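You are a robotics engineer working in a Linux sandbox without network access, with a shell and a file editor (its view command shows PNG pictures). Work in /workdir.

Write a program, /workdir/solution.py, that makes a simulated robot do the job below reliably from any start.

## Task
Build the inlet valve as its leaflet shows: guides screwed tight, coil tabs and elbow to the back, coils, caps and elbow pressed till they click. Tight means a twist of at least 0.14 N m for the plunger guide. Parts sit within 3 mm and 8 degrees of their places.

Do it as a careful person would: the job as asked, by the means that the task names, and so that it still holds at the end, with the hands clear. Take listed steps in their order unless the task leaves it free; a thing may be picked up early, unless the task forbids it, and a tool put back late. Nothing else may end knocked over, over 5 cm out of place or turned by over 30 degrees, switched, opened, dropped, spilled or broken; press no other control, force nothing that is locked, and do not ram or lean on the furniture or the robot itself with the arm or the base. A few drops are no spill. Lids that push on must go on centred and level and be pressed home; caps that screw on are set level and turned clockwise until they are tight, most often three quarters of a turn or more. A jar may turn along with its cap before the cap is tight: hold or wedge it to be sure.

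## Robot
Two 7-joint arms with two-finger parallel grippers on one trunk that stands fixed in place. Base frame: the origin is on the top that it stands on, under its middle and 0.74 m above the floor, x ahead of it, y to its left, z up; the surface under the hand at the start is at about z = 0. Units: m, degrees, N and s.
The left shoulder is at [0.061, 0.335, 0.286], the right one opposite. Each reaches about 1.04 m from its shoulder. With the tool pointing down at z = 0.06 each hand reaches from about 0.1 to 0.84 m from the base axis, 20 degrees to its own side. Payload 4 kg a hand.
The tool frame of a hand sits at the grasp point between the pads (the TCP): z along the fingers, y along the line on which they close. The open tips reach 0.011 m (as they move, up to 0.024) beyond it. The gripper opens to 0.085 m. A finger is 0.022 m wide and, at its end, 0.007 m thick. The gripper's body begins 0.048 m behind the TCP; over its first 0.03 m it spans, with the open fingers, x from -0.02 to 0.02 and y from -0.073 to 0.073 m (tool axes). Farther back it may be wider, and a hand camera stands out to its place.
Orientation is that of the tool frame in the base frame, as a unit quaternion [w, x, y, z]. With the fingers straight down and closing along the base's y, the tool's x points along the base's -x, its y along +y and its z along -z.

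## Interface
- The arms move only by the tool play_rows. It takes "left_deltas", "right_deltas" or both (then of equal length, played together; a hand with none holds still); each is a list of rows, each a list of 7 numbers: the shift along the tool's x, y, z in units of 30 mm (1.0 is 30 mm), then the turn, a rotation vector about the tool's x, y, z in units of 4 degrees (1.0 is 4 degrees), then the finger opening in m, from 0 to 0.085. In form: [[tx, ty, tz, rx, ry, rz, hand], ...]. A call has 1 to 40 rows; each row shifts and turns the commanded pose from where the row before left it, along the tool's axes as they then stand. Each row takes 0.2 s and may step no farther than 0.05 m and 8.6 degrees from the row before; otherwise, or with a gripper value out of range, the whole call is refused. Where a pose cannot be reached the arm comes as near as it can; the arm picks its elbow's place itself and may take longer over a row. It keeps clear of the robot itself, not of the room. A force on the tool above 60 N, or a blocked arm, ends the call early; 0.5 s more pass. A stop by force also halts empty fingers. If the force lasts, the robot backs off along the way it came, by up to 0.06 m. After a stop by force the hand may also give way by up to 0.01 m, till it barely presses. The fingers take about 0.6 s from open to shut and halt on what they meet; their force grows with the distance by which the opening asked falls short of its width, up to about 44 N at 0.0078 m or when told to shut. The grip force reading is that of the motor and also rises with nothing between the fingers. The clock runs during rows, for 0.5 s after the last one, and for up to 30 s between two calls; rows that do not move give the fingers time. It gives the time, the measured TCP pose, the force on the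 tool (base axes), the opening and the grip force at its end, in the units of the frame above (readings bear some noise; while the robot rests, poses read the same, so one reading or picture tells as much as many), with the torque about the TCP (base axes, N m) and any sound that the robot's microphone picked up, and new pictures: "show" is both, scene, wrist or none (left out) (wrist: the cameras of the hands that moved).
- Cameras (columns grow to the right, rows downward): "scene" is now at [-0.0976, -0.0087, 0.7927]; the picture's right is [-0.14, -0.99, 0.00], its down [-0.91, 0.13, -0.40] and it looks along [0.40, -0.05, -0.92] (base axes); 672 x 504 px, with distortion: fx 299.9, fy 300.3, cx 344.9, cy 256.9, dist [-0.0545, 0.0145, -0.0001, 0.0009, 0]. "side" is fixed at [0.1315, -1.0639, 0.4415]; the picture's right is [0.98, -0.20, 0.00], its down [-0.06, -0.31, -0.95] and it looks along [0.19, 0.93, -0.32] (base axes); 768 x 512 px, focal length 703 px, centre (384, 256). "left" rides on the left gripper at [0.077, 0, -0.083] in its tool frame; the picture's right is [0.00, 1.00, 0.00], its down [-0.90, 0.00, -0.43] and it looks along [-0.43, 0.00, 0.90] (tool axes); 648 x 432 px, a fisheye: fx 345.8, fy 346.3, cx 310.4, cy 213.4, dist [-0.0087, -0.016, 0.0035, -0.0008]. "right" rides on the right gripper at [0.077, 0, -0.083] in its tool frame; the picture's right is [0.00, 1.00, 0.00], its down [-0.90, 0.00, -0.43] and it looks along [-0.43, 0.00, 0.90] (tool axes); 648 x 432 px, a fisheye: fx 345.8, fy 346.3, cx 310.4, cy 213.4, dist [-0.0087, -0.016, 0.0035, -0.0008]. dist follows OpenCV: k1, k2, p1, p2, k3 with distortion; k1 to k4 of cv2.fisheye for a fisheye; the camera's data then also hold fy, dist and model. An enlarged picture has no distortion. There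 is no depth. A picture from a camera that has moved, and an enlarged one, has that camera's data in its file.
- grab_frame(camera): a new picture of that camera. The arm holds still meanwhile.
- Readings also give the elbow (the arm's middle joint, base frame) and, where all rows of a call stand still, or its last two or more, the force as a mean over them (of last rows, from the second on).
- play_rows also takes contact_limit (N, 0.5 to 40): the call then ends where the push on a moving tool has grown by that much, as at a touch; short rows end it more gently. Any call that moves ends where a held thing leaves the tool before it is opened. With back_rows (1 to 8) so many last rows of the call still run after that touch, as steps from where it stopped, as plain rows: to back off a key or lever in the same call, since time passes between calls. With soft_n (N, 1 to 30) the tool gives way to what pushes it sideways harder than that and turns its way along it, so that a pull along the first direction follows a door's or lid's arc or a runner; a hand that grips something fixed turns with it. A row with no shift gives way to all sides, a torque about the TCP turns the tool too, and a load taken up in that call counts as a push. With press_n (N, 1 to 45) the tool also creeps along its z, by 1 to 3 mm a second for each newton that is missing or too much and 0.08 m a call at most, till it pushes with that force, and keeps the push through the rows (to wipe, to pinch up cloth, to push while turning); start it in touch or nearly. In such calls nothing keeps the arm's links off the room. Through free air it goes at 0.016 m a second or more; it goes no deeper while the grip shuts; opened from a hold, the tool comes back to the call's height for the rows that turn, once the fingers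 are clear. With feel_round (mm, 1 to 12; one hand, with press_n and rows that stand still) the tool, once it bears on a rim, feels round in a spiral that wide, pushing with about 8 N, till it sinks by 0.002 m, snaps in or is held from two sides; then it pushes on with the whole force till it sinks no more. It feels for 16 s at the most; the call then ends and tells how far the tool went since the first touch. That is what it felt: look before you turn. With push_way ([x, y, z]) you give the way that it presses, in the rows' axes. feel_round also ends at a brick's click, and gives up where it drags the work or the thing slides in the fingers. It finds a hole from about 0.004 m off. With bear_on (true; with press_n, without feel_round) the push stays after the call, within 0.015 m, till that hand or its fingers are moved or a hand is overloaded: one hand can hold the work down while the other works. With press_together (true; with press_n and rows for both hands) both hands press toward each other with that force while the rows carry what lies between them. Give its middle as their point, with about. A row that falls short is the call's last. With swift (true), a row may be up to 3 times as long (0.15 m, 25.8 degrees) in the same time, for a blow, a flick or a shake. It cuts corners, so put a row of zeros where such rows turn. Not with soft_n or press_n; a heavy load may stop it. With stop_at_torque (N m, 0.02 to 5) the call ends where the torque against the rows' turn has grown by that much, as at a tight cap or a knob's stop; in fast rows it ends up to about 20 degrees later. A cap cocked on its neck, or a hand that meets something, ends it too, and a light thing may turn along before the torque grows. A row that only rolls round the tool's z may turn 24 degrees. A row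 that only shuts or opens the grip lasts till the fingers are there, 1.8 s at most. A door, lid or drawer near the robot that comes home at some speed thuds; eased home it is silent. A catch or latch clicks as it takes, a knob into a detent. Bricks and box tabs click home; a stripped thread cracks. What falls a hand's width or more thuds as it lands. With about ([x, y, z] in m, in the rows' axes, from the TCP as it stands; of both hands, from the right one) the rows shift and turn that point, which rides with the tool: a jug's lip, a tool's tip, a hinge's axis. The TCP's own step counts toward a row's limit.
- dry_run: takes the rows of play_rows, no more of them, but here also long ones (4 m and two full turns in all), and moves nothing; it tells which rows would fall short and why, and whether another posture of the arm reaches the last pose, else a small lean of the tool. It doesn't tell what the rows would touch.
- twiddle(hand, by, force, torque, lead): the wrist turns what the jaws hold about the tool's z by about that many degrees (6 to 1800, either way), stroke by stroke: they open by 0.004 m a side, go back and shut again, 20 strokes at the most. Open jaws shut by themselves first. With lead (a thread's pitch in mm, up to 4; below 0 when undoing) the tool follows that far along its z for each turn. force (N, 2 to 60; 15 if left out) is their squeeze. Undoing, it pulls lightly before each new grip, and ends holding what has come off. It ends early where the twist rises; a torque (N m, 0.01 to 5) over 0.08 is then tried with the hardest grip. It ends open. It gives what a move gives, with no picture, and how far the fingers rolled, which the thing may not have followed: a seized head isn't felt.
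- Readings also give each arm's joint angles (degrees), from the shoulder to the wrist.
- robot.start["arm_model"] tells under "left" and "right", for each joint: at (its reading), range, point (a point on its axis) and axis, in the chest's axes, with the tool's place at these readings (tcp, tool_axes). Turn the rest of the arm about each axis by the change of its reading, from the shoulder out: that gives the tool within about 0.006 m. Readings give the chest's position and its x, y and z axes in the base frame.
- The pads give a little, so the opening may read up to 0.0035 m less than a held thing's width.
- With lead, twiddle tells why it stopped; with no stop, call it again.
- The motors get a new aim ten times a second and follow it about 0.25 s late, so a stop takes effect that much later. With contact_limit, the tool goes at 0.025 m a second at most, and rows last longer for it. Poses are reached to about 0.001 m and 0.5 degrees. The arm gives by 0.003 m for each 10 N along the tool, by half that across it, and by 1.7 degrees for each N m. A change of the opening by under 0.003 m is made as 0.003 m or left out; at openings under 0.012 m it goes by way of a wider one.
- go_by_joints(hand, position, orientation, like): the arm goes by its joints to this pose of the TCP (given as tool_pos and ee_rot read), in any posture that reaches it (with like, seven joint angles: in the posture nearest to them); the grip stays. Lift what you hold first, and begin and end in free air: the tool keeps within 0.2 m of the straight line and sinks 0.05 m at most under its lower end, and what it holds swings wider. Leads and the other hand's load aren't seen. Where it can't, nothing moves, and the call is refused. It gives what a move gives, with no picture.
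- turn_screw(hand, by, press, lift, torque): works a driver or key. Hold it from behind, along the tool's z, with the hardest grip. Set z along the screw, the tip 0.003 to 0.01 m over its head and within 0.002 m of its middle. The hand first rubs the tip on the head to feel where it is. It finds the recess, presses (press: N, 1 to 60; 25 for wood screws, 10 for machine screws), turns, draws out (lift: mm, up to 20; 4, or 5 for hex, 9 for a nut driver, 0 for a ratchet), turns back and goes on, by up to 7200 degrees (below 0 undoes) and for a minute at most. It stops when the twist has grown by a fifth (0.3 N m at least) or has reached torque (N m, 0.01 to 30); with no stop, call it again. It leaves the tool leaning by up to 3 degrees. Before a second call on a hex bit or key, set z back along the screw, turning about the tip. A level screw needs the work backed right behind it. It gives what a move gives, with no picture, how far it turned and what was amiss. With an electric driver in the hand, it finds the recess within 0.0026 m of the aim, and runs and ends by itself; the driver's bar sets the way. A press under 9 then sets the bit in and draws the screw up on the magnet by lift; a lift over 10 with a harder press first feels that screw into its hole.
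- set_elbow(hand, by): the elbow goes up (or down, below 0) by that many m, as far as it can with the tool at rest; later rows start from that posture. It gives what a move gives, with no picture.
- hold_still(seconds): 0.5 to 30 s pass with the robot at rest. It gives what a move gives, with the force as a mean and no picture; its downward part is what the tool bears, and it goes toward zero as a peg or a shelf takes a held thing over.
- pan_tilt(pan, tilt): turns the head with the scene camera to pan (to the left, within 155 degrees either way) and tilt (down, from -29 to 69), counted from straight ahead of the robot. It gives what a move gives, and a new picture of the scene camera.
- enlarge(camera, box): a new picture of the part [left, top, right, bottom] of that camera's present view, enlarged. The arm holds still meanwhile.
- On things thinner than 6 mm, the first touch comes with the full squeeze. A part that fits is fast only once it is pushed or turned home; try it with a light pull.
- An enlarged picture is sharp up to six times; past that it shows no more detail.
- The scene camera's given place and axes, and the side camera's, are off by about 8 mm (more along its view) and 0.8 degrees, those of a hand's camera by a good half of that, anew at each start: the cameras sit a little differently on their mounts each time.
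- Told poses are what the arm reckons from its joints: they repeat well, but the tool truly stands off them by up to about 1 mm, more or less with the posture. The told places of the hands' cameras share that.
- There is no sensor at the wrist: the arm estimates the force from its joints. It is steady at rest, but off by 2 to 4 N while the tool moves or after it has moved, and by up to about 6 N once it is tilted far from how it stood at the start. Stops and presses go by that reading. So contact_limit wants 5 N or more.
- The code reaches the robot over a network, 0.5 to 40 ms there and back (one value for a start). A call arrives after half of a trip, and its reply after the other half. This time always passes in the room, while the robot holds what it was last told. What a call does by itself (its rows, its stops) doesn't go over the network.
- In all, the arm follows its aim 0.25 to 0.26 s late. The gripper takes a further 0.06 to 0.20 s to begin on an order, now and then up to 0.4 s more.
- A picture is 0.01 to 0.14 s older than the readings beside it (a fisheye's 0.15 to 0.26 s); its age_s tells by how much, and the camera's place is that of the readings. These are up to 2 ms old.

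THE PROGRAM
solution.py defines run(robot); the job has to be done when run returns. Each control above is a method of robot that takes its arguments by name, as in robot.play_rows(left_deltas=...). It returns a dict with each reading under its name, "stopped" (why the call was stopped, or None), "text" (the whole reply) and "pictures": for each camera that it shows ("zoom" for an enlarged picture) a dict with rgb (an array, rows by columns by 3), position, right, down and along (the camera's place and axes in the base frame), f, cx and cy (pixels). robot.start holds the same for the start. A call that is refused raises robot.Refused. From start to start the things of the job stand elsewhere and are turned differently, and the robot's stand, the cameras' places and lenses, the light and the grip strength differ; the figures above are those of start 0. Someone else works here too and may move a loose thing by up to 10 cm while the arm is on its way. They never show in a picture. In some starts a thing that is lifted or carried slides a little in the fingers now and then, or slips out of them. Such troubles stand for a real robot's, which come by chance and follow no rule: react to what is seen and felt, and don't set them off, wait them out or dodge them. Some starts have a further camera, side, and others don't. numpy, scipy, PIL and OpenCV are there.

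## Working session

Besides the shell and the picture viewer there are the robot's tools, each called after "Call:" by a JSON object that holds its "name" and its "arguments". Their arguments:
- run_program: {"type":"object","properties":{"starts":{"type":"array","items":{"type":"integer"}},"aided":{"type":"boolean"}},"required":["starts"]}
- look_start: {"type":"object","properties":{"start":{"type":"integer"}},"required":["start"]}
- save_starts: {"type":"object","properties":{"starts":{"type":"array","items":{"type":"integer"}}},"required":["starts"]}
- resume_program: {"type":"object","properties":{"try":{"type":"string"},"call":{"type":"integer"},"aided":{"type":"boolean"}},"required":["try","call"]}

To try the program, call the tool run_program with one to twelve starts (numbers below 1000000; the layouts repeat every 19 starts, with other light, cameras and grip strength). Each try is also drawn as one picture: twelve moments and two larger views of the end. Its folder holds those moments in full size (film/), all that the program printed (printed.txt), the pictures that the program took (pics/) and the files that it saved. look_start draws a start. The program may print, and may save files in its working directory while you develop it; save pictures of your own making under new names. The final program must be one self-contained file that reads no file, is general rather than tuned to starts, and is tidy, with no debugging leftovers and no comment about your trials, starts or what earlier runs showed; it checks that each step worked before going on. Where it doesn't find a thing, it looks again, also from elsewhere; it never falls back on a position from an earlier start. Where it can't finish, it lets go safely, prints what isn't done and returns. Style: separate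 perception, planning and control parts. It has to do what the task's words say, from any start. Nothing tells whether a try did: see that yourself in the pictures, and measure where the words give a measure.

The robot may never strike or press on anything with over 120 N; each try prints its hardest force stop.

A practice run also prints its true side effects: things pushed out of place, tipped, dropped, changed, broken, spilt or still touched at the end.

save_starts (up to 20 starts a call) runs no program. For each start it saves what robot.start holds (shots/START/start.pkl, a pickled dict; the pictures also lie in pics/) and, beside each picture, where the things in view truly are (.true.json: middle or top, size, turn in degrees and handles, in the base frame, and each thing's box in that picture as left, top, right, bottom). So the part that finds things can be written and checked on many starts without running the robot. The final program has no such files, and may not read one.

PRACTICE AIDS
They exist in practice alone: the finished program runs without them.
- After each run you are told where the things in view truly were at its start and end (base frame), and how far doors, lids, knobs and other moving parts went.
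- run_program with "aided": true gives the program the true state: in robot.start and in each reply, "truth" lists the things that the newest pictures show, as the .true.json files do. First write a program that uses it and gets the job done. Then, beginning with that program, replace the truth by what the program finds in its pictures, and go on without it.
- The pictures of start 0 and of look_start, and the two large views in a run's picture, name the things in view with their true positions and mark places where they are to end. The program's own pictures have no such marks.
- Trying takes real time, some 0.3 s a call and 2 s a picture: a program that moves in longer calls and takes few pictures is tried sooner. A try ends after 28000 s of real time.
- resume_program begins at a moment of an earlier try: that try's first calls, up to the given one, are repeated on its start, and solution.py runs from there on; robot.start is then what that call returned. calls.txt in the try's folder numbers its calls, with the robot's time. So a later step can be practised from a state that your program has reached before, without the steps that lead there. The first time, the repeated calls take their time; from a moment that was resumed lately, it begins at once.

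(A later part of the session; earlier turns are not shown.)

```bash
cd /workdir && cat src/c_* src/d_bench* src/d_finding*
```

```text
# ======================================================================================
# Perception: pictures, and fitting models to the edges in them
# ======================================================================================

def camera_frame(picture):
    axes = np.array([picture["right"], picture["down"], picture["along"]], float).T
    return frame(Rotation.from_matrix(axes).as_matrix(), picture["position"])


@dataclasses.dataclass(eq=False)
class Raster:
    rgb: np.ndarray

    @functools.lru_cache(maxsize=6)
    def slopes(self, blur):
        """Its colour gradients (x then y) with the shadows lifted, and their noise."""
        tones = cv2.GaussianBlur(np.log(self.rgb.astype(np.float32) + 25), (0, 0), blur)
        slopes = [cv2.Sobel(tones, -1, *order, scale=blur / 8) for order in ((1, 0), (0, 1))]
        return slopes, float(np.percentile(np.linalg.norm(slopes[0][::4, ::4], axis=-1), 30))


class View:
    """An undistorted picture with the pose of its camera (x right, y down, z along the view)."""

    def __init__(self, picture, tool=None, mounting=None):
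        self.rgb = np.asarray(picture["rgb"])
        self.slopes = Raster(self.rgb).slopes
        self.size = np.array(self.rgb.shape[1::-1])
        self.focal = float(picture["f"])
        self.centre = np.array([picture["cx"], picture["cy"]]) - 0.5
        self.told = camera_frame(picture)
        self.tool = tool
        self.pose = self.told if mounting is None else self.mounted(mounting)
        self.blinds = []        # (model, pose) of the things that may stand in the way
        self.grey = None        # the board's tone in this light
        self.distance = None    # to what it is aimed at

    @property
    def eye(self):
        return self.pose[:3, 3]

    def mounted(self, mounting):
        """The pose of the view if its hand camera sits by so much off its nominal place."""
        camera = self.tool @ CAMERA_ON_TOOL
        return camera @ mounting @ inverse(camera) @ self.told

    def behind(self, *blinds):
        """The same view, with more things that may stand in the way."""
        view = copy.copy(self)
        view.blinds = [*self.blinds, *blinds]
        return view

    def moved(self, move):
        view = copy.copy(self)
        view.pose, view.blinds = move @ self.pose, [(model, move @ pose) for model, pose in self.blinds]
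        return view

    def pixels(self, in_camera):
        return self.focal * in_camera[..., :2] / np.maximum(in_camera[..., 2:], 1e-3) + self.centre

    def project(self, points):
        return self.pixels(carry(inverse(self.pose), np.asarray(points)))

    def rays(self, pixels):
        flat = (np.asarray(pixels, float) - self.centre) / self.focal
        return unit(np.concatenate([flat, np.ones_like(flat[..., :1])], -1) @ self.pose[:3, :3].T)

    def at_height(self, pixels, height):
        rays = self.rays(pixels)
        return self.eye + rays * (height - self.eye[2]) / np.minimum(rays[..., 2:], -1e-3)

    def within(self, pixels, margin=0):
        return np.all((pixels >= margin) & (pixels <= self.size - 1 - margin), axis=-1)

    def unblocked(self, points):
        """Whether each point lies in the picture with no known thing before it."""
        clear = self.within(self.project(points), 3)
        for model, pose in self.blinds:
            local = inverse(pose)
            clear[clear] = ~model.hides(carry(local, points[clear]), carry(local, self.eye))
        return clear

    def edges_across(self, pixels, normals, reach):
        """Offsets (px) and strengths (0 to 1) of the edges that cross each search line."""
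        step = max(1.0, reach / 8)
        (slope_x, slope_y), noise = self.slopes(2 ** (round(2 * np.log2(step)) / 2) * 1.1)
        count = int(np.ceil(reach / step)) + 1
        offsets = np.arange(-count, count + 1) * step
        spots = (pixels[:, None] + offsets[:, None] * normals[:, None]).astype(np.float32)
        gx, gy = (cv2.remap(g, spots, None, cv2.INTER_LINEAR) for g in (slope_x, slope_y))
        nx, ny = normals[:, None, :1], normals[:, None, 1:]
        across, along = np.linalg.norm(gx * nx + gy * ny, axis=-1), np.linalg.norm(gy * nx - gx * ny, axis=-1)
        before, here, after = across[:, :-2], across[:, 1:-1], across[:, 2:]
        peak = (here > before) & (here >= after)
        fine = 0.5 * (before - after) / np.minimum(before - 2 * here + after, -1e-9)
        power = np.maximum(here - 1.5 * along[:, 1:-1], 0) ** 2 * peak
        return offsets[1:-1] + step * fine * peak, power / (power + (0.012 + 3 * noise) ** 2)


class Sighting:
    """The visible edge points of a model at some pose, and the picture's edges near them."""

    def __init__(self, view, model, in_camera, reach):
        points, directions = model.lines(inverse(in_camera)[:3, 3])
        seen = view.unblocked(carry(view.pose @ in_camera, points))
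        self.view, self.points, self.share_seen = view, points[seen], seen.mean() if len(seen) else 0.0
        spots = carry(in_camera, self.points)
        self.pixels = view.pixels(spots)
        run = view.pixels(carry(in_camera, self.points + 1e-4 * directions[seen])) - self.pixels
        self.scale = view.focal / max(np.median(spots[:, 2]) if len(spots) else 1.0, 0.02)
        self.normals = unit(run[:, ::-1] * (1, -1))
        self.lengths = np.minimum(np.linalg.norm(run, axis=1) / (1e-4 * self.scale), 1.0)
        self.offsets = self.strengths = np.zeros((0, 1))
        if len(spots):
            self.offsets, self.strengths = view.edges_across(self.pixels, self.normals, max(reach * self.scale, 3))

    def moved(self, in_camera):
        """How far (px) each edge point goes across its edge when the model takes another pose."""
        return np.sum((self.view.pixels(carry(in_camera, self.points)) - self.pixels) * self.normals, axis=1)

    def match(self, moved, spread):
        """For each edge point: the way (px) to the picture's edges, and how sure that is."""
        gaps = self.offsets - moved[:, None]
        weights = self.strengths * np.exp(-0.5 * (gaps / max(spread * self.scale, 0.8)) ** 2)
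        total = weights.sum(1)
        return (weights * gaps).sum(1) / (total + 1e-9), self.lengths * np.minimum(total, 1.0)

    def support(self, moved):
        """The share of the edges that the picture bears out, with all directions counting alike."""
        angles = np.arctan2(self.normals[:, 1], self.normals[:, 0])
        bins = np.cos(angles - np.arange(8)[:, None] * np.pi / 8) ** 8
        return np.mean(bins @ self.match(moved, 0.25 * MM)[1] / np.maximum(bins @ self.lengths, 3.0))


def fit_edges(subjects, poses_for, loose, reaches, start=None):
    """Finds the unknowns that lay models' edges on their pictures' edges.

    subjects is a list of (view, model); poses_for(unknowns) gives each model's pose in its
    camera; loose tells how far each unknown may be expected to stray from zero; reaches are
    the ever shorter distances over which edges are sought. Returns the unknowns and, for each
    subject, the share of its edges that the picture bears out.
    """
    loose = np.asarray(loose, float)
    unknowns = np.zeros(len(loose)) if start is None else np.array(start, float)
    for reach in reaches:
        poses = poses_for(unknowns)
        sightings = [Sighting(view, model, pose, reach) for (view, model), pose in zip(subjects, poses)]
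        nudged = [poses_for(unknowns + 1e-5 * axis) for axis in np.eye(len(loose))]
        slopes = [np.stack([s.moved(other[i]) for other in nudged], 1) / 1e-5 for i, s in enumerate(sightings)]
        change = np.zeros(len(loose))
        for spread in reach * np.array([0.6, 0.6, 0.5, 0.4, 0.3, 0.3]):
            normal, pull = np.diag(loose ** -2.0), -(unknowns + change) / loose ** 2
            for sighting, slope in zip(sightings, slopes):
                gaps, weights = sighting.match(slope @ change, spread)
                weights = weights / max(3 * spread * sighting.scale, 2.0) ** 2
                normal = normal + slope.T @ (slope * weights[:, None])
                pull = pull + slope.T @ (weights * gaps)
            change += 1.3 * np.linalg.solve(normal, pull)
        unknowns = unknowns + change
    return unknowns, np.array([sighting.support(slope @ change) for sighting, slope in zip(sightings, slopes)])


class Setback(Exception):
    """Something did not go as planned, so things have to be looked at anew."""


@dataclasses.dataclass(eq=False)
class Thing:
    kind: Kind
    pose: np.ndarray
    support: float = 0.0        # the share of its edges that the pictures bore out
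    score: float = 0.0          # all that spoke for it, as an area
    share: float = 0.0          # that as a share of all that could have

    @property
    def merit(self):
        return self.score * self.support

    @property
    def credible(self):
        return self.support > 0.25 and self.share > 0.15

    @property
    def borne_out(self):
        """For a thing that was fitted to several views at once."""
        return self.support > 0.27 and self.share > (0.2 if self.support < 0.45 else 0.05)

    @property
    def sure(self):
        return self.support > 0.5 and self.share > 0.33

    def clashes(self, other):
        """Whether the two would take up the same room."""
        if np.linalg.norm(self.middle - other.middle) > self.radius + other.radius:
            return False
        small, large = sorted((self, other), key=lambda thing: thing.radius)
        points = carry(inverse(large.pose) @ small.pose, small.kind.model.skin(2 * MM)[0])
        return (np.mean(large.kind.model.distance(points) < -0.5 * MM) > 0.08
                or np.linalg.norm(self.middle - other.middle) < small.radius / 2)

    @property
    def body(self):
        return self.kind.model, self.pose

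    @property
    def middle(self):
        return carry(self.pose, self.kind.model.bounds[0])

    @property
    def radius(self):
        return self.kind.model.bounds[1]

    @property
    def tilt(self):
        return angle_between(self.pose[:3, 2], UP)


@dataclasses.dataclass(eq=False)
class Bench:
    """What is known of the board, the valve and the loose things round it."""

    board: np.ndarray
    valve: Thing = None
    loose: list = dataclasses.field(default_factory=list)

    @property
    def things(self):
        return self.loose + [self.valve] * (self.valve is not None)

    def without(self, *things):
        return Bench(self.board, self.valve, [thing for thing in self.loose if thing not in things])

    def ground(self, points):
        """The height of the table, the board or the valve's plate under each point, edges aside."""
        height = np.zeros(points.shape[:-1])
        levels = [(self.board, BOARD_HALF, BOARD_TOP)]
        if self.valve:
            levels.append((self.valve.pose, PLATE_HALF, PLATE_TOP))
        for pose, half, top in levels:
            over = np.all(np.abs(carry(inverse(pose), points)[..., :2]) <= half - 2.5 * MM, axis=-1)
            height[over] = pose[2, 3] + top
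        return height

    def gap_under(self, kind, pose):
        points = carry(pose, np.vstack([kind.model.skin(2 * MM)[0], *kind.model.lattices]))
        return np.min(points[:, 2] - self.ground(points))

    def obstacles(self, side):
        return [(BOARD, self.board), (ROOM, self.board), (ROBOT[side], np.eye(4)),
                *(thing.body for thing in self.things)]

    def blinds(self, target, size):
        """The things that are near enough to hide a target, other than the target itself."""
        return [thing.body for thing in self.things
                if size / 4 < np.linalg.norm(thing.middle - target) < size + thing.radius + 50 * MM]


def find_board(views, cell):
    """The rough pose of the board, a grey rectangle with wood round it, or None."""
    xs, ys = np.arange(-0.1, 0.8, cell), np.arange(-0.8, 0.8, cell)
    floor = np.stack(np.broadcast_arrays(xs[:, None], ys, BOARD_TOP), -1)
    total, count = np.zeros((2, len(xs), len(ys)), np.float32)
    for view in views:
        tones = np.log(view.rgb.astype(np.float32) + 10)
        pixels = view.project(floor).astype(np.float32)
        seen = view.within(pixels)
        total += seen * cv2.remap(cv2.GaussianBlur(tones[..., 0] - tones[..., 2], (0, 0), 1.5), pixels, None,
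                                  cv2.INTER_LINEAR)
        count += seen
    warmth = total / np.maximum(count, 1)
    wood = np.where(count > 0, ramp(warmth, *np.percentile(warmth[count > 0], (35, 75))), 0.3).astype(np.float32)
    grey_half = BOARD_HALF[::-1] - (RAIL_WIDTH, 0)
    inner, outer = (2 * np.rint((grey_half + rim) / cell).astype(int) + 1 for rim in (0, 40 * MM))
    best, best_score = None, 0.2
    for yaw in range(-12, 13):
        grid = carry(turn("z", yaw), floor)
        turned = cv2.remap(wood, np.float32((grid[..., 1::-1] - (ys[0], xs[0])) / cell), None, cv2.INTER_LINEAR)
        inside, whole = (cv2.boxFilter(turned, -1, tuple(size), normalize=False) for size in (inner, outer))
        score = (whole - inside) / (outer.prod() - inner.prod()) - 2 * inside / inner.prod()
        where = np.unravel_index(score.argmax(), score.shape)
        if score[where] > best_score:
            best, best_score = shift(*grid[where][:2]) @ turn("z", yaw), score[where]
    return best


def slid(pose, unknowns):
    """A pose moved along its own x and y and turned about its own z."""
    return pose @ small_move(np.array([unknowns[0], unknowns[1], 0, 0, 0, unknowns[2]]))


def refine_board(board, views):
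    cameras = [inverse(view.pose) for view in views]
    unknowns, _ = fit_edges([(view, BOARD) for view in views], lambda u: cameras @ slid(board, u),
                            (5 * MM, 5 * MM, 0.05), np.array([8, 5, 3, 1.5]) * MM)
    return slid(board, unknowns)


# How far a fit may shift (x, y, z) and turn (about x, y, z) a thing.
SLIDING = (4 * MM, 4 * MM, 0.05 * MM, 1e-3, 1e-3, 0.3)
TUMBLING = (4 * MM, 4 * MM, 2 * MM, 0.2, 0.2, 0.2)
ASTRAY = (10 * MM, 10 * MM, 10 * MM, 0.03, 0.03, 0.1)
LEVEL = (4 * MM, 4 * MM, 1 * MM, 1e-3, 1e-3, 0.05)
PINCHED = (2 * MM, 0.8 * MM, 0.2 * MM, 0.006, 0.03, 0.01)
SEATED = (0.3 * MM, 0.3 * MM, 2 * MM, 0.05, 0.05, 0.1)


def fit_thing(thing, views, reaches, loose, axes=None):
    """A thing fitted to the edges in the views; it shifts along and turns about these axes, else the base's."""
    pivot = frame(None if axes is None else axes[:3, :3], thing.middle)
    cameras, own = [inverse(view.pose) @ pivot for view in views], inverse(pivot) @ thing.pose
    unknowns, support = fit_edges([(view, thing.kind.model) for view in views],
                                  lambda u: cameras @ small_move(u) @ own, loose, np.array(reaches) * MM)
    return Thing(thing.kind, pivot @ small_move(unknowns) @ own, support.min())


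def find_valve(view, kind, near, reach):
    """The valve as one view shows it within reach of a place, though its camera is not calibrated; or None."""
    clues, (points, normals, paints) = Clues(view), kind.model.skin(7 * MM)
    chosen = (normals[:, 2] > 0) & np.isin(paints, list(PAINTS))
    layers = np.array([list(PAINTS).index(paint) for paint in paints[chosen]]) * clues.maps[0].size
    worth = normals[chosen, 2] * np.where(paints[chosen] == "white", 0.2, 1.0)
    offsets = spaced(-reach, reach, 5 * MM)
    poses = shifts([(near[0] + x, near[1] + y, BOARD_TOP) for x in offsets for y in offsets])
    poses = np.vstack([poses @ turn("z", yaw) for yaw in range(-24, 25, 6)])
    shown = np.maximum(clues.maps, 0)
    scores = np.concatenate([shown.take(layers + clues.places(view.project(carry(some, points[chosen]))),
                                        mode="clip") @ worth for some in np.array_split(poses, 60)])
    for _ in range(4):
        best = poses[scores.argmax()]
        found = fit_thing(Thing(kind, best), [view], (9, 6, 4, 4, 2.5, 1.5), ASTRAY)
        if found.support > 0.4 and found.tilt < 5:
            return found
        scores[np.linalg.norm(poses[:, :3, 3] - best[:3, 3], axis=1) < 8 * MM] = -np.inf
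    return None


def on_board(valve):
    return dataclasses.replace(valve, pose=shift(*valve.pose[:2, 3], BOARD_TOP) @ turn("z", heading(valve.pose)))


def calibrate(views, valve):
    """How a hand camera sits on its mount, from several views of the valve; and the valve. None if they disagree."""
    seen = [find_valve(view, VALVE, valve.pose[:3, 3], 45 * MM) for view in views]
    if not all(seen):
        return None
    marks, loose = VALVE.model.floor.lattice(1.0), np.array([10 * MM, 10 * MM, 0.05, 4 * MM, 4 * MM, 8 * MM, *[0.01] * 3])

    def poses_for(u):
        return [inverse(view.mounted(small_move(u[3:]))) @ slid(valve.pose, u) for view in views]

    def errors(u):
        return np.concatenate([(view.pixels(carry(pose, marks)) - view.project(carry(found.pose, marks))).ravel() / 6
                               for view, pose, found in zip(views, poses_for(u), seen)] + [u / loose])

    start = least_squares(errors, np.zeros(len(loose)), x_scale=loose).x
    unknowns, support = fit_edges([(view, VALVE.model) for view in views], poses_for, loose,
                                  np.array([4, 2.5, 1.5, 1.5, 1, 1]) * MM, start)
    if support.min() < 0.35:
        return None
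    return small_move(unknowns[3:]), Thing(VALVE, slid(valve.pose, unknowns), support.min())
```

```bash
cd /workdir && cat src/d_spotting* src/d_studying*
```

```text
# Each paint as ranges of brightness, red over green and green over blue, in logarithms against
# the board's grey; then what it costs to find something else where that paint should be.
PAINTS = {
    "red": ((-9, 9), (0.48, 9), (-0.3, 0.35), 1.0),
    "blue": ((-9, 9), (-9, -0.04), (-9, -0.22), 1.0),
    "green": ((-9, 9), (-9, -0.2), (0.1, 9), 1.0),
    "yellow": ((-9, 9), (0.05, 0.6), (0.62, 9), 1.0),
    "brown": ((-1.2, 9), (0.2, 0.48), (0.15, 0.62), 1.0),
    "black": ((-9, -0.55), (-0.14, 0.14), (-0.14, 0.2), 0.7),
    "white": ((0.1, 9), (-0.03, 0.1), (0.035, 0.2), 0.3),
    "steel": ((-1.4, 9), (-0.1, 0.1), (-0.1, 0.13), 0.25),
}
EDGE_WAYS = 8           # edges are sorted into so many directions
EDGE_WORTH = 3 * MM     # an edge counts as much as a strip of paint this wide


@functools.lru_cache(maxsize=1200)
def aspect(model, direction):
    """What shows of a model from afar: points on its paints and edges, as (point, way, paint, worth)."""
    middle, radius = model.bounds
    eye = middle + 0.3 * unit(direction)
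    points, normals, paints = model.skin(round(radius / 8, 3))
    areas = np.sum(normals * unit(eye - points), axis=1)
    seen = (areas > 0) & np.isin(paints, list(PAINTS))
    seen[seen] = ~model.hides(points[seen], eye)
    every = max(1, round(radius / 9 / model.step))
    edges, ways = (column[::every] for column in model.lines(eye))
    lengths = every * model.step * np.linalg.norm(np.cross(ways, unit(direction)), axis=1)
    return (np.vstack([points[seen], edges]), np.vstack([0 * points[seen], ways]),
            np.array([list(PAINTS).index(paint) for paint in paints[seen]] + [-1] * len(edges)),
            np.concatenate([areas[seen], EDGE_WORTH * lengths]).astype(np.float32))


class Clues:
    """Coarse maps of how much each spot of a view speaks for each paint and each direction of edge."""

    CELL, BORDER = 0.9 * MM, 110

    def __init__(self, view):
        self.view, self.from_base = view, inverse(view.pose)
        size = np.rint(view.size / max(self.CELL * view.focal / view.distance, 1.0)).astype(int)
        self.shrink = view.size / size
        tones = np.log(cv2.resize(view.rgb.astype(np.float32), size, interpolation=cv2.INTER_AREA) + 8) - view.grey
        features = tones.mean(-1), tones[..., 0] - tones[..., 1], tones[..., 1] - tones[..., 2]
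        maps = []
        for paint, (*ranges, cost) in PAINTS.items():
            match = np.prod([ramp(feature, low - soft, low + soft) * ramp(feature, high + soft, high - soft)
                             for feature, (low, high), soft in zip(features, ranges, (0.2, 0.04, 0.04))], axis=0)
            telling = match * ramp(cv2.blur(match, (91, 91)), 0.7, 0.15)
            if paint == "steel":        # it mirrors what is round it, but never quite
                levels = np.clip(features[0] * 50 + 128, 0, 255).astype(np.uint8)
                odd = ramp(np.abs(levels.astype(np.float32) - cv2.medianBlur(levels, 31)), 4, 20)
                telling = np.maximum(0.5 * odd, match * cv2.medianBlur(np.uint8(match < 0.5), 31))
            maps.append(telling - cost * (1 - match))
        maps += self.edge_maps(size)
        self.maps = np.pad(np.array(maps, np.float32), ((0, 0), (self.BORDER,) * 2, (self.BORDER,) * 2))

    def edge_maps(self, size):
        (slope_x, slope_y), noise = self.view.slopes(max(1.1, round(0.35 * self.shrink[0], 1)))
        xx, yy, xy = (np.sum(a * b, axis=-1) for a, b in ((slope_x, slope_x), (slope_y, slope_y), (slope_x, slope_y)))
        power, way = np.hypot(xx - yy, 2 * xy), np.arctan2(2 * xy, xx - yy)
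        strength = power / (power + (0.02 + 3 * noise) ** 2)
        spread = np.ones((int(2 * self.shrink[0]) | 1,) * 2, np.uint8)
        maps = []
        for angle in np.arange(EDGE_WAYS) * 2 * np.pi / EDGE_WAYS:
            along = cv2.dilate(strength * np.maximum(np.cos(way - np.float32(angle)), 0) ** 2, spread)
            along = cv2.resize(along, size, interpolation=cv2.INTER_AREA)
            maps.append(along - cv2.blur(along, (25, 25)) - 0.15)
        return maps

    def cells(self, pixels):
        return np.floor(np.clip((pixels + 0.5) / self.shrink, -1e4, 1e4)).astype(np.int32) + self.BORDER

    def places(self, pixels):
        """Indices into the flattened first map."""
        return self.cells(pixels) @ (1, self.maps.shape[2])

    def erase(self, model, pose):
        """Forgets what a known thing accounts for; of its floor, only the edges."""
        mask, in_camera = np.zeros(self.maps.shape[1:], np.uint8), self.from_base @ pose
        for points in model.lattices:
            points = carry(in_camera, points)
            if np.any(points[:, 2] > 0.02):
                cv2.fillConvexPoly(mask, cv2.convexHull(self.cells(self.view.pixels(points[points[:, 2] > 0.02]))), 1)
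        if model.floor:
            eye = inverse(in_camera)[:3, 3]
            points = model.floor.lines(eye, 2 * MM)[0]
            cells = self.cells(self.view.pixels(carry(in_camera, points[~model.hides(points, eye)])))
            cells = cells[np.all((cells >= 0) & (cells < mask.shape[::-1]), axis=1)]
            mask[cells[:, 1], cells[:, 0]] = 1
        self.maps[:, cv2.dilate(mask, np.ones((5, 5), np.uint8)) > 0] = 0

    def stencil(self, kind, pose):
        """The places in the maps that speak for a thing at a pose, and what each is worth."""
        direction = unit((self.view.eye - pose[:3, 3]) @ pose[:3, :3] - kind.model.bounds[0])
        if kind.round:
            pose = pose @ turns("z", np.degrees(np.arctan2(direction[1], direction[0])))
            direction = 3 * np.array([np.hypot(direction[0], direction[1]), 0, direction[2]])
        points, ways, paints, worth = aspect(kind.model, tuple(np.rint(4 * direction)))
        in_camera = self.from_base @ pose
        pixels = self.view.pixels(carry(in_camera, points))
        run = self.view.pixels(carry(in_camera, points + 1e-4 * ways)) - pixels
        way = np.rint(np.arctan2(-run[:, 0], run[:, 1]) / np.pi * EDGE_WAYS).astype(int) % EDGE_WAYS
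        layers = np.where(paints < 0, len(PAINTS) + way, paints)
        return layers * self.maps[0].size + self.places(pixels), worth

    def weigh(self, thing):
        """All that speaks for a thing (as an area), and that as a share of all that could."""
        places, worth = self.stencil(thing.kind, thing.pose)
        values = self.maps.take(places, mode="clip")
        return values @ worth, values @ worth / max(worth[values != 0].sum(), 0.6 * worth.sum())

    def leads(self, kind):
        """Clusters of pixels at which a thing of this kind may have its middle."""
        radius = kind.model.bounds[1] / self.CELL
        every, span = int(np.clip(radius / 11, 1, 3)), int(1.2 * radius) | 1
        paint = np.maximum(self.maps[list(PAINTS).index(kind.colour)], 0)
        density = cv2.blur(paint, (span, span))[::every, ::every]
        dense = density > 0.07
        cells, density = every * np.argwhere(dense)[:, ::-1], density[dense]
        while len(cells):
            near = np.abs(cells - cells[density.argmax()]).max(1) <= radius
            yield (cells[near] - self.BORDER + 0.5) * self.shrink - 0.5
            cells, density = cells[~near], density[~near]

    def guesses(self, kind, standing):
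        """For each cluster of leads and each way of lying: the best (score, kind, rotation, pixel)."""
        centring, height = shifts(-kind.model.bounds[0]), BOARD_TOP + kind.model.bounds[1] / 2
        for cluster in self.leads(kind):
            centre = cluster.mean(0)
            origin, offsets = shifts(self.view.at_height(centre, height)), self.places(cluster) - self.places(centre)
            for tilt, spin in (rest for rest in kind.rests if (rest[0] == 0) == standing):
                yaws = [0] if kind.round and tilt % 180 == 0 else range(0, 180 if kind.reversible else 360, 15)
                tries = []
                for rotation in turns("z", yaws) @ turns("y", tilt) @ turns("z", spin):
                    places, worth = self.stencil(kind, origin @ rotation @ centring)
                    scores = self.maps.take(offsets[:, None] + places, mode="clip") @ worth
                    if scores.max() > 0.12 * worth.sum():
                        tries.append((scores.max(), kind, rotation, cluster[scores.argmax()]))
                yield from sorted(tries, key=lambda guess: -guess[0])[:1]


def board_grey(view, bench):
    """The board's tone in a view, or None if too little of it shows."""
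    pixels = np.stack(np.meshgrid(*(np.arange(8, n, 16) for n in view.size)), -1).reshape(-1, 2)
    pixels = pixels[bench.ground(view.at_height(pixels, BOARD_TOP)) == BOARD_TOP]
    tones = np.log(view.rgb[pixels[:, 1], pixels[:, 0]].astype(np.float32) + 8)
    tones = tones[np.ptp(tones, axis=1) < 0.25] if len(tones) else tones
    return np.median(tones, axis=0) if len(tones) > 200 else None


def rested(bench, kind, pose, eye):
    """The pose, slid along the line of sight until the thing touches the ground."""
    ray = carry(pose, kind.model.bounds[0]) - eye
    for _ in range(3):
        pose = shifts(-bench.gap_under(kind, pose) * ray / ray[2]) @ pose
    return pose


def examine(clues, bench, kind, rotation, pixel):
    """Fits one guess to the view."""
    view, (middle, radius) = clues.view, kind.model.bounds
    standing = abs(rotation[2, 2]) > 0.99
    pose = rested(bench, kind, shifts(view.at_height(pixel, 0.02)) @ rotation @ shifts(-middle), view.eye)
    reach = max(radius / MM / (15 if standing else 6), 2.5)
    thing = fit_thing(Thing(kind, pose), [view], (reach, 2, 1), SLIDING if standing else TUMBLING)
    thing.pose = rested(bench, kind, thing.pose, view.eye)
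    thing.score, thing.share = clues.weigh(thing)
    return thing


def spot(clues, bench, kinds):
    """The things of these kinds that the clues show."""
    clues, found = copy.copy(clues), []
    clues.maps = clues.maps.copy()
    for colour in dict.fromkeys(kind.colour for kind in kinds):
        fresh = []
        for standing in (True, False):
            guesses = [guess for kind in kinds if kind.colour == colour for guess in clues.guesses(kind, standing)]
            for best in itertools.islice(winners(clues, bench, guesses), 6):
                clashes = [thing for thing in fresh if thing.clashes(best)]
                if best.credible and best.merit > sum(thing.merit for thing in clashes):
                    fresh = [thing for thing in fresh if thing not in clashes] + [best]
            for thing in [thing for thing in fresh if thing.sure]:
                clues.erase(thing.kind.model, thing.pose)
        for thing in fresh:
            clues.erase(thing.kind.model, thing.pose)
        found += fresh
    return found


def winners(clues, bench, guesses):
    """Of each group of guesses that vie for one place, the one that fits best."""
    guesses = sorted(guesses, key=lambda guess: -guess[0])
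    while guesses:
        reach = guesses[0][1].model.bounds[1] / clues.CELL * clues.shrink[0]
        near = [np.linalg.norm(guess[3] - guesses[0][3]) < reach for guess in guesses]
        rivals = [examine(clues, bench, *guess[1:]) for guess in list(itertools.compress(guesses, near))[:3]]
        guesses = [guess for guess, used in zip(guesses, near) if not used]
        yield max(rivals, key=lambda thing: thing.merit)


def clues_in(view, bench):
    """The clues in a view that the hand, the room, the board and the valve do not account for."""
    clues = Clues(view)
    for body in (*view.blinds, (BOARD, bench.board), (ROOM, bench.board), (FEET, np.eye(4)), bench.valve.body):
        clues.erase(*body)
    return clues


def share_shown(view, thing):
    return view.unblocked(carry(thing.pose, thing.kind.model.skin(round(thing.radius / 4, 3))[0])).mean()


def best_of(things):
    """The things that are left when the weaker of any two in one place is dropped."""
    kept = []
    for thing in sorted(things, key=lambda thing: -thing.merit):
        if not any(thing.clashes(other) for other in kept):
            kept.append(thing)
    return kept


def glimpse(view, bench):
    """The loose things that one view seems to show whole."""
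    return [thing for thing in spot(clues_in(view, bench), bench, LOOSE_KINDS)
            if share_shown(view, thing) > 0.85 and not thing.clashes(bench.valve)]


def likely_headings(thing, all_clues):
    """A standing thing, turned about its axis in the ways that the clues speak for most."""
    if thing.kind.round:
        return [thing]
    things = [dataclasses.replace(thing, pose=thing.pose @ turned) for turned in turns("z", range(0, 360, 5))]
    scores = np.array([sum(clues.weigh(other)[0] for clues in all_clues) for other in things])
    return [things[index] for index in np.argsort(-scores)[:4]]


def study(views, bench, expected):
    """The loose things that two or more views of one place bear out together."""
    all_clues = [clues_in(view, bench) for view in views]
    guesses = [thing for clues in all_clues for thing in spot(clues, bench, LOOSE_KINDS)
               if all(share_shown(view, thing) > 0.7 for view in views)]
    landmarks, found = [thing for thing in best_of(guesses) if thing.sure] + [bench.valve], []
    for guess in [expected, *guesses]:
        blinds = [other.body for other in landmarks if not other.clashes(guess)]
        standing, partial = guess.tilt < 1, [view.behind(*blinds) for view in views]
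        thing = max((fit_thing(start, partial, (3, 2, 1), SLIDING if standing else TUMBLING)
                     for start in (likely_headings(guess, all_clues)[:2] if standing else [guess])),
                    key=lambda thing: thing.support)
        thing.score, thing.share = np.mean([clues.weigh(thing) for clues in all_clues], axis=0)
        gap = bench.gap_under(thing.kind, thing.pose)
        if abs(gap) < 3 * MM:
            thing.pose = rested(bench, thing.kind, thing.pose, np.mean([view.eye for view in views], axis=0))
        if thing.borne_out and gap > -3 * MM and not thing.clashes(bench.valve):
            found.append(thing)
    return best_of(found)


def follow_valve(valve, view):
    """The valve where a view shows it, if that is near where it was; else None."""
    for reaches in ((2.5, 1.5, 1), (9, 6, 4, 2.5, 1.5, 1)):
        found = fit_thing(valve, [view], reaches, LEVEL)
        if found.support > 0.38 and abs(found.pose[2, 3] - BOARD_TOP) < 3 * MM:
            found.pose = shifts(found.pose[:3, 3]) @ turn("z", heading(found.pose))
            return found
    return None


def follow_load(load, view):
    """The thing in the fingers as a view shows it, slid or not, in the tool frame; or None.

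    One view hardly tells depth, so a slide is taken to go the way that the weight pulls.
    """
    downhill = unit(-view.tool[2, :3] * (1, 0, 1))
    sight = view.tool @ turn_onto(UP, load.middle - CAMERA_ON_TOOL[:3, 3])

    def fitted(slid, tipped):
        moved = shifts(load.middle + slid * MM * downhill) @ turn("y", tipped) @ shifts(-load.middle) @ load.pose
        start = Thing(load.kind, view.tool @ moved)
        found = fit_thing(start, [view], (2.5, 1.5, 1), PINCHED, sight)
        strayed = np.linalg.norm(found.middle - start.middle) / MM
        found.pose = inverse(view.tool) @ found.pose
        found.score = found.support - 0.05 * bool(slid) - 0.08 * bool(tipped) - abs(slid) / 200 - strayed / 16
        return found

    best = fitted(0, 0)
    for enough, slides, tips in ((0.48, range(2, 13, 2), [0]), (0.33, range(-6, 19, 3), range(-30, 31, 10))):
        if best.score < enough:
            best = max(best, *itertools.starmap(fitted, itertools.product(slides, tips)), key=lambda thing: thing.score)
    return best if best.support > 0.25 else None


@dataclasses.dataclass
class Misfit:
    """How a part is off its home."""

    across: float
    height: float
    tilt: float
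    turned: float

    @classmethod
    def of(cls, step, valve, pose):
        error = inverse(valve.pose @ step.home) @ pose
        if step.kind.reversible and error[2, 2] < 0:
            error = error @ step.kind.flip
        return cls(np.hypot(error[0, 3], error[1, 3]), error[2, 3], angle_between(error[:3, 2], UP),
                   0.0 if step.kind.round else heading(error))

    def engaged(self, step):
        """Whether the part is in its place as far as a light push brings it."""
        return self.across < 2.5 * MM and self.height < step.proud + 1.5 * MM and self.tilt < 7

    @property
    def down(self):
        return self.across < 2 * MM and abs(self.height) < 2 * MM and self.tilt < 6

    @property
    def at_home(self):
        return self.down and abs(self.turned) < 5


def presence(part, rest, view):
    """How much a view speaks for a part: its edges should show, and those of the rest behind it should not."""
    part = fit_thing(part, [view.behind(rest)], (1.5, 1), SEATED)
    behind, own = Sighting(view, rest[0], inverse(view.pose) @ rest[1], 1 * MM), inverse(part.pose)
    hidden = part.kind.model.hides(carry(own @ rest[1], behind.points), carry(own, view.eye))
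    shown = behind.match(np.zeros(len(hidden)), 0.25 * MM)[1]
    return part.support - shown[hidden].sum() / max(behind.lengths[hidden].sum(), 3.0)


def seated_part(step, valve, others, views):
    """The part of a step as the views show it in the valve, among the parts of the other steps; or None."""
    rest, seat = (valve_with(others).model, valve.pose), valve.pose @ step.home
    partial, all_clues = [view.behind(rest) for view in views], [] if step.kind.round else list(map(Clues, views))
    starts = [start for height in np.arange(0, step.proud + 3 * MM, 3.5 * MM)
              for start in likely_headings(Thing(step.kind, raised(seat, height)), all_clues)]
    part = max((fit_thing(start, partial, (2.5, 1.5, 1), SEATED) for start in starts), key=lambda thing: thing.support)
    part.share = np.mean([presence(part, rest, view) for view in views])
    return part if part.share > 0.15 else None


def seems_gone(step, valve, others, views):
    """Whether views that should show the part of a step in the valve fail to."""
    part, rest = Thing(step.kind, valve.pose @ step.home), (valve_with(others).model, valve.pose)
    return any(presence(part, rest, view) < 0.1 for view in views if share_shown(view.behind(rest), part) > 0.25)
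```

```bash
cd /workdir && cat src/f_plans* src/h_*
```

```text
# The hand camera's line of sight to the pads.
SIGHT = Cloud(np.linspace(CAMERA_ON_TOOL[:3, 3], (0.02, 0, 0), 24))


@dataclasses.dataclass(eq=False)
class Plan:
    """How an arm takes a thing and where it puts it."""

    arm: "Arm"
    thing: Thing
    grip: np.ndarray            # the tool's pose in the thing's frame
    width: float
    opening: float
    goal: np.ndarray            # the thing's pose when it is let go
    release: float
    final: bool                 # whether the goal is in the valve
    cost: float


def tightness(gap):
    """What it costs to pass something by so little."""
    return np.where(gap > 0.8 * MM, 2 * ramp(gap, 3 * MM, 0.5 * MM) ** 2, np.inf)


def room_for(poses, width, obstacles, own=()):
    """The best opening for a hand that comes down to each pose and shuts on a width, and what that costs."""
    def gaps(opening, chosen, heights, obstacles):
        stack = np.vstack([raised(poses[chosen], z * MM) for z in heights])
        return hand_cloud(opening).clearance(stack, obstacles, 4 * MM).reshape(len(heights), -1).min(0)

    shut = tightness(gaps(width, slice(None), [0], obstacles))
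    openings, costs = np.zeros(len(poses)), np.full(len(poses), np.inf)
    for spare, penalty in ((16 * MM, 0.0), (10 * MM, 0.4), (6.5 * MM, 1.0)):
        chosen = np.flatnonzero(costs > shut + penalty)
        if len(chosen):
            cost = np.maximum(shut[chosen], tightness(gaps(width + spare, chosen, (0, 15, 35), [*obstacles, *own])))
            openings[chosen[cost + penalty < costs[chosen]]] = width + spare
            costs[chosen] = np.minimum(costs[chosen], cost + penalty)
    return openings, costs + 0.7 * (SIGHT.clearance(poses, obstacles, 4 * MM) < 3 * MM)


def clears_itself(kind, grips, width):
    """Whether the pads can shut without the hand meeting any other part of the thing."""
    hand, own = hand_cloud(width + 2 * MM), [(kind.model, np.eye(4))]
    return np.minimum(hand.clearance(grips, own, MM), hand.clearance(grips @ shift(z=MM), own, MM)) > 0.3 * MM


@functools.lru_cache(maxsize=None)
def pinch_frame(hold, sign, approach):
    """The tool's axes at the middle of a hold, turned about the closing line by the approach."""
    closing = sign * np.array(hold.closing or (0, 1, 0), float)
    down = -UP if abs(closing[2]) < 0.5 else np.array([1.0, 0, 0])
    return frame(np.array([np.cross(closing, down), closing, down]).T, hold.contacts.mean(0)) @ turn("y", approach)


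@functools.lru_cache(maxsize=400)
def pinches(kind, hold, sign, approach):
    """Tool poses in the part's frame that put the pads on a hold from one direction, and their costs."""
    tip = tip_reach(hold.width)
    grips = pinch_frame(hold, sign, approach) @ shifts(
        [(x * MM, 0, depth * MM - tip) for x in range(-16, 17, 2) for depth in range(-12, 16)])
    contacts = carry(inverse(grips), hold.contacts)
    covered = (np.abs(contacts[..., 0]) < PAD_HALF_WIDTH - MM) & (np.abs(contacts[..., 2] - tip + 18 * MM) < 17.5 * MM)
    count = covered.sum(-1)
    off_centre = np.abs((contacts[..., 0] * covered).sum(-1)) / np.maximum(count, 1) / PAD_HALF_WIDTH
    costs = 4 * ramp(count, min(12, len(hold.contacts)), 2) ** 2 + ramp(count, 22, 6) + off_centre
    usable = count >= 3
    usable[usable] = clears_itself(kind, grips[usable], hold.width)
    return grips[usable], costs[usable]


@dataclasses.dataclass(eq=False)
class Destination:
    """Poses, alike but for place and heading, at which a thing may be let go; and what each costs."""

    goals: np.ndarray
    costs: np.ndarray
    most_lean: float
    final: bool


def grasps(bench, kind, pose, destination):
    """Grips, widths and costs, one for each direction from which a thing can be taken and also put down."""
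    goal, valve, found = destination.goals[0], bench.valve, []
    for rank, hold in enumerate(kind.holds):
        if hold.closing is not None:
            sides = [(0, 1), (0, -1)]
        elif abs(pose[2, 2]) > 0.99:
            sides = [(spin, 1) for spin in range(0, 360, 15)]
        else:
            sides = [(uphill(pose) + flip + roll, 1) for flip in (0, 180) for roll in (-28, -14, 0, 14, 28)]
        hand = hand_cloud(hold.width + 6 * MM)
        tips = np.array([(x, y, tip_reach(hold.width)) for x in np.linspace(-1, 1, 5) * PAD_HALF_WIDTH
                         for y in (hold.width / 2 + MM, hold.width / 2 + 6 * MM)])
        for (spin, sign), approach in itertools.product(sides, range(-180, 180, 10 if len(sides) > 12 else 5)):
            axes = turns("z", spin) @ pinch_frame(hold, sign, approach)
            here, there = pose @ axes, goal @ axes
            slope = max(abs(here[2, 1]), abs(there[2, 1]))
            if slope > 0.5 or here[2, 2] > -0.24 or there[2, 2] > -np.cos(np.radians(destination.most_lean + 3)):
                continue
            grips, costs = pinches(kind, hold, sign, approach)
            grips = turns("z", spin) @ grips
            for owner, tool, level in ((pose, here, kind.model.lowest(pose)), (goal, there, BOARD_TOP)):
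                costs = costs + tightness(hand.lowest(tool) + (owner @ grips)[:, 2, 3] - tool[2, 3] - level)
            grips, costs = grips[np.argsort(costs)[:120]], np.sort(costs)[:120]
            if destination.final and len(costs):
                costs += tightness(valve.kind.model.distance(carry(inverse(valve.pose) @ goal @ grips, tips)).min(1))
            if len(costs) and np.isfinite(costs.min()):
                grip = grips[costs.argmin()]
                leaning = sum(0.3 * (angle > 4) + (angle / 70) ** 3 for angle in (lean(here), lean(there)))
                end_on = ramp(angle_between(camera_place(grip) - kind.model.bounds[0], UP), 28, 10)
                if kind.round or clears_itself(kind, grip[None], hold.width)[0]:
                    found.append((grip, hold.width, costs.min() + leaning + 3 * slope + rank + end_on))
    return [np.array(column) for column in zip(*found)] or [np.zeros((0, 4, 4)), np.zeros(0), np.zeros(0)]


def outlook(arms, bench, kind, poses, destination):
    """Roughly what it will cost to bring a thing from each of these poses on to a destination."""
    grips, widths, costs = grasps(bench, kind, poses[0], destination)
    grips, widths, costs = (column[np.argsort(costs)[:24]] for column in (grips, widths, costs))
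    best = np.full(len(poses), np.inf)
    for arm in arms if len(costs) else ():
        onward = (arm.kinematics.strain(destination.goals[::5] @ grips[:, None]) + destination.costs[::5]).min(1)
        total = costs + onward + arm.kinematics.strain(poses[:, None] @ grips)
        hand, obstacles = hand_cloud(widths[0] + 16 * MM), bench.obstacles(arm.side)
        for choice in np.argsort(total, axis=1).T[:3]:
            cost = total[np.arange(len(poses)), choice]
            better = np.flatnonzero(cost < best)
            free = hand.clearance(raised(poses[better] @ grips[choice[better]], 6 * MM), obstacles, 6 * MM) > 5 * MM
            best[better[free]] = cost[better[free]]
    return best


def plan_move(arm, bench, thing, choices, destination, dice, ceiling):
    """The best way for one arm to bring a thing to a destination for less than the ceiling, or None."""
    grips, widths, costs = choices
    picks, places = thing.pose @ grips, destination.goals @ grips[:, None]
    swing = np.abs(wrapped(heading(places @ turn("z", 90)) - heading(picks @ turn("z", 90))[:, None]))
    total = ((costs + dice(len(costs)) + arm.kinematics.strain(picks))[:, None] + arm.kinematics.strain(places)
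             + destination.costs + dice(len(destination.costs)) + swing / 400 + 0.5 * arm.parked)
    obstacles, own = bench.obstacles(arm.side), [(thing.kind.model, thing.pose)]
    openings, releases = np.full(len(picks), -1.0), np.full(total.shape, -1.0)
    for _ in range(40):
        rows, columns = np.unravel_index(np.argsort(total, axis=None)[:32], total.shape)
        if releases[rows[0], columns[0]] >= 0 or total[rows[0], columns[0]] >= ceiling:
            break
        for width in set(widths[rows]):
            fresh = np.unique(rows[(openings[rows] < 0) & (widths[rows] == width)])
            if len(fresh):
                openings[fresh], extra = room_for(picks[fresh], width, obstacles, own)
                total[fresh] += extra[:, None]
            fresh = (releases[rows, columns] < 0) & (widths[rows] == width) & (total[rows, columns] < ceiling)
            if fresh.any():
                pairs = rows[fresh], columns[fresh]
                releases[pairs], extra = room_for(places[pairs], width, obstacles)
                total[pairs] += extra
    total[releases < 0] = np.inf
    row, column = np.unravel_index(total.argmin(), total.shape)
    if total[row, column] >= ceiling:
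        return None
    return Plan(arm, thing, grips[row], widths[row], openings[row], destination.goals[column],
                releases[row, column], destination.final, total[row, column])


def free_spots(bench, thing):
    """Roomy spots on the board, spread out, best near the thing's way to the valve; and their costs."""
    spots = carry(bench.board, np.array([(x, y, BOARD_TOP) for x in np.arange(-0.12, 0.11, 0.02)
                                         for y in np.arange(-0.3, 0.31, 0.02)]))
    room = np.min([other.kind.model.distance(carry(inverse(other.pose), spots + 10 * MM * UP))
                   for other in bench.things], axis=0)
    costs = np.where(room > thing.radius + 5 * MM, 2 * ramp(room, 75 * MM, 25 * MM), np.inf)
    costs += np.linalg.norm(spots - thing.middle, axis=1) + np.linalg.norm(spots - bench.valve.middle, axis=1)
    chosen = []
    for index in np.argsort(costs):
        if all(np.linalg.norm(spots[index] - spots[i]) > 70 * MM for i in chosen):
            chosen.append(index)
    return spots[chosen[:10]], costs[chosen[:10]] - costs.min()


def resting_poses(thing, spots, tilt, spin):
    """Poses at each of the spots and at all headings in which a thing just touches the board."""
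    pose = turn("y", tilt) @ turn("z", spin) @ shifts(-thing.kind.model.bounds[0])
    if thing.kind.round:
        pose = pose @ turn("z", 180 - uphill(thing.pose))
    poses = turns("z", range(0, 360, 20)) @ raised(pose, -thing.kind.model.lowest(pose))
    return (shifts(spots)[:, None] @ poses).reshape(-1, 4, 4)


def plan_next(arms, bench, thing, step, dice, reluctance):
    """The best next move for a thing: into the valve, or onto the board in a handier pose; or None.

    dice(count) gives small random costs, and reluctance is what a further move is taken to cost.
    """
    kind, bench, best = thing.kind, bench.without(thing), None
    readings = [thing, dataclasses.replace(thing, pose=thing.pose @ kind.flip)] if kind.reversible else [thing]
    goals = bench.valve.pose @ step.home @ turns("z", range(0, 360, 15) if kind.round else [0])
    destinations = [Destination(goals, np.zeros(len(goals)), step.lean, True)]
    for rest in (None, *kind.rests[:2]):
        if best and best.cost < reluctance * len(destinations) + 1.5:
            break
        if rest:
            spots, costs = free_spots(bench, thing)
            settled = resting_poses(thing, spots, *rest)
            onward = np.min([outlook(arms, bench, kind, settled, later) for later in destinations], axis=0)
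            costs = np.repeat(costs, len(settled) // len(spots)) + reluctance + onward
            if rest[0] == 0:
                costs += kind.unsteady
                rest = min(kind.righting, thing.tilt), 0
            destinations.append(Destination(resting_poses(thing, spots, *rest), costs, 73, False))
        for reading in readings:
            choices = grasps(bench, kind, reading.pose, destinations[-1])
            for arm in sorted(arms, key=lambda arm: arm.parked) if len(choices[0]) else ():
                ceiling = best.cost if best else np.inf
                best = plan_move(arm, bench, reading, choices, destinations[-1], dice, ceiling) or best
    return best


def upright_pose(valve, step, height, opening, headings):
    """Tool poses that hold the finger tips on a step's axis at a height over its home."""
    return valve.pose @ step.home @ shift(z=height + tip_reach(opening)) @ turns("z", headings) @ TOOL_DOWN


def plan_upright(arms, bench, step, height, opening, dice, headings, swing):
    """The arm and the heading with most room for working on a fitted part from above.

    The bench must not hold that part. The hand has to be free to turn clockwise by the swing.
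    """
    swept = np.array(headings)[:, None] - np.linspace(0, swing, 1 + int(np.ceil(abs(swing) / 15)))
    poses, options = upright_pose(bench.valve, step, height, opening, swept), []
    for arm in arms:
        obstacles = bench.obstacles(arm.side)
        gaps = hand_cloud(opening).clearance(poses.reshape(-1, 4, 4), obstacles, 8 * MM).reshape(swept.shape)
        costs = (tightness(gaps / 2) + arm.kinematics.strain(poses)).max(1)
        costs += (0.7 * (SIGHT.clearance(poses[:, 0], obstacles, 4 * MM) < 3 * MM) + dice(len(costs))
                  + 1.5 * arm.parked + np.abs(arm.kinematics.postures(poses[:, 0])[:, 0, 6]) / 200)
        options.append((costs.min(), arm, headings[costs.argmin()]))
    cost, arm, chosen = min(options, key=lambda option: option[0])
    if not np.isfinite(cost):
        raise Setback(f"no room for the hand over the {step}")
    return arm, chosen


class Scout:
    """Takes the hand cameras where they are needed, and keeps the bench up to date."""

    def __init__(self, robot):
        readings = dict(robot.start)
        self.robot = robot
        self.arms = [Arm(robot, side, readings) for side in OUTWARD]
        self.bench = None
        self.fitted = ()        # the steps whose parts are in the valve
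        self.doubted = []       # those of them that the latest views did not bear out

    def use(self, arm):
        """Parks the other arm."""
        for other in self.arms:
            if other is not arm:
                other.park(self.bench)
        return arm

    def look(self, target, distance, slant, radius, earlier=(), arms=None):
        """A view of a ball round the target, from another side than the earlier views."""
        eyes = [view.eye for view in earlier]
        options = [(arm, *vantage(arm, self.bench, target, distance, slant, eyes)) for arm in arms or self.arms]
        arm, pose, cost = min(options, key=lambda option: option[2] + option[0].parked)
        if not np.isfinite(cost):
            raise Setback("no camera can be brought to look there")
        self.use(arm).travel(self.bench, pose)
        return arm.picture(self.bench, target, radius)

    def look_round(self, target, distance, slants, radius, arms=None):
        views = []
        for slant in slants:
            views.append(self.look(target, distance, slant, radius, views, arms))
        return views

    def get_bearings(self):
        """Finds the board, the valve and the loose things, and calibrates both hand cameras on the way."""
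        for arm in self.arms:
            arm.unwind()
            arm.parked = True
        self.bench, views = Bench(self.seek_board()), []
        for arm in self.arms:
            if self.bench.valve is None:
                self.seek_valve([arm])
            valve_views = self.look_round(self.bench.valve.middle, 0.24, (15, 35, 35), 0.085, [arm])
            calibration = calibrate(valve_views, self.bench.valve)
            if calibration is None:
                raise Setback(f"the {arm.side} camera could not be calibrated")
            arm.mounting, self.bench.valve = calibration
            views += self.sweep(0, [OUTWARD[arm.side]], [arm])
        board = find_board(views, 4 * MM)
        self.bench.board = refine_board(self.bench.board if board is None else board, views)
        self.take_stock(views)

    def seek_board(self):
        picture = self.robot.start["pictures"]["scene"]
        for pan, tilt in ((0, 66), (-20, 60), (20, 60), (0, 50)):
            board = find_board([View(picture)], 5 * MM)
            if board is not None:
                return board
            picture = self.arms[0].call("pan_tilt", pan=pan, tilt=tilt)["pictures"]["scene"]
        raise Setback("the board is not to be seen")

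    def seek_valve(self, arms=None):
        for x, y in itertools.product((-0.04, 0.04), (0, 0.18, -0.18)):
            target = carry(self.bench.board, np.array([x, y, 0.03]))
            valve = find_valve(self.look(target, 0.33, 15, 0.17, arms=arms), valve_with(self.fitted), target, 0.12)
            if valve:
                self.bench.valve = on_board(valve)
                return
        raise Setback("the valve is not to be seen")

    def sweep(self, count, sides=(1, -1), arms=None):
        """Views that cover the board and the table before it; each count looks from other places."""
        xs, ys = ((-0.16, 0.04), (0.285, 0.095)) if count == 0 else ((-0.22, -0.08, 0.07), (0.4, 0.24, 0.08))
        views = []
        for side in sides:
            for row, y in enumerate(ys[::side]):
                for x in xs[::(-1) ** row]:
                    target = carry(self.bench.board, np.array([x, side * y, 0.015]))
                    with contextlib.suppress(Setback):
                        views.append(self.look(target, 0.34 if count == 0 else 0.28, (15, 35, 10)[count % 3],
                                               0.15 if count == 0 else 0.12, arms=arms))
        return views

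    def wanting(self, kind):
        """How many more of a kind the leaflet needs than are known."""
        needed = sum(step.kind is kind and step not in self.fitted for step in LEAFLET)
        return needed - sum(thing.kind is kind for thing in self.bench.loose)

    def note(self, things):
        """Puts things on the bench in place of any that were thought to be there."""
        for thing in sorted(things, key=lambda thing: -thing.merit):
            replaced = [other for other in self.bench.loose if other.clashes(thing)]
            alike = sum(other.kind is thing.kind for other in replaced)
            if thing.sure or (self.wanting(thing.kind) + alike > 0 and len(replaced) == alike):
                self.bench.loose = self.bench.without(*replaced).loose + [thing]

    def take_stock(self, views):
        """Notes what is plain in the views, and looks closely at what might be a missing part."""
        seen = best_of([thing for view in views for thing in glimpse(view, self.bench)])
        self.note([thing for thing in seen if thing.sure])
        hints = sorted((thing for thing in seen if not thing.sure), key=lambda thing: -thing.support * thing.share)
        for hint in hints:
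            if any(self.wanting(kind) > 0 for kind in LOOSE_KINDS if kind.colour == hint.kind.colour):
                if not any(hint.clashes(thing) for thing in self.bench.loose):
                    with contextlib.suppress(Setback):
                        self.inspect(hint)

    def inspect(self, doubted):
        """Looks closely at the place of a thing, which has to show up anew, and returns what is there."""
        found = study(self.look_round(doubted.middle, 0.2, (25, 35), 0.07), self.bench, doubted)
        self.bench = self.bench.without(doubted)
        self.note(found)
        return [thing for thing in found if thing in self.bench.loose]

    def search(self, kind, near, count):
        """Looks for a missing part: first round a place, then everywhere."""
        if near is not None:
            self.take_stock(self.look_round(np.array([*near[:2], 0.02]), 0.3, (15, 30), 0.15))
        if not any(thing.kind is kind for thing in self.bench.loose):
            views = self.sweep(count)
            self.bench.loose = [thing for thing in self.bench.loose if thing.kind in HOLDERS]
            self.take_stock(views)

    def track_valve(self, *views):
        """Notes where the valve is; returns the views, shifted so that they agree on that."""
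        found = [follow_valve(self.bench.valve, view) for view in views]
        if not all(found) or apart(found[0].pose, found[-1].pose)[0] > 4 * MM:
            raise Setback("the valve is not where it was")
        pose = between(found[0].pose, found[-1].pose, 0.5)
        self.bench.valve = dataclasses.replace(found[0], pose=pose)
        return [view.moved(pose @ inverse(valve.pose)) for view, valve in zip(views, found)]

    def view_valve(self, target):
        """Two views of a spot on the valve (in its frame), which is sought anew if it has moved."""
        with contextlib.suppress(Setback):
            return self.track_valve(*self.look_round(carry(self.bench.valve.pose, target), 0.2, (30, 35), 0.08))
        self.seek_valve()
        return self.track_valve(*self.look_round(carry(self.bench.valve.pose, target), 0.22, (20, 30), 0.09))

    def review(self, step):
        """How the part of a step sits in the valve, or None if it is not there. Other parts may come into doubt."""
        views = self.view_valve(step.home[:3, 3] * (1, 0.6, 1) + step.kind.height / 2 * UP)
        valve, others = self.bench.valve, self.others(step)
        part = seated_part(step, valve, others, views)
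        self.set_fitted([*others, step] if part else others)
        self.doubted = [other for other in others if not other.fastening and not covered(other, self.fitted)
                        and seems_gone(other, valve, self.others(other), views)]
        return part and Misfit.of(step, valve, part.pose)

    def set_fitted(self, steps):
        self.fitted = tuple(step for step in LEAFLET if step in steps)
        self.bench.valve.kind = valve_with(self.fitted)

    def others(self, step):
        return tuple(other for other in self.fitted if other is not step)

    def heard_click(self):
        return any("snap" in sound or "click" in sound for arm in self.arms for sound in arm.sounds)

    def forget_sounds(self):
        for arm in self.arms:
            arm.sounds.clear()
```

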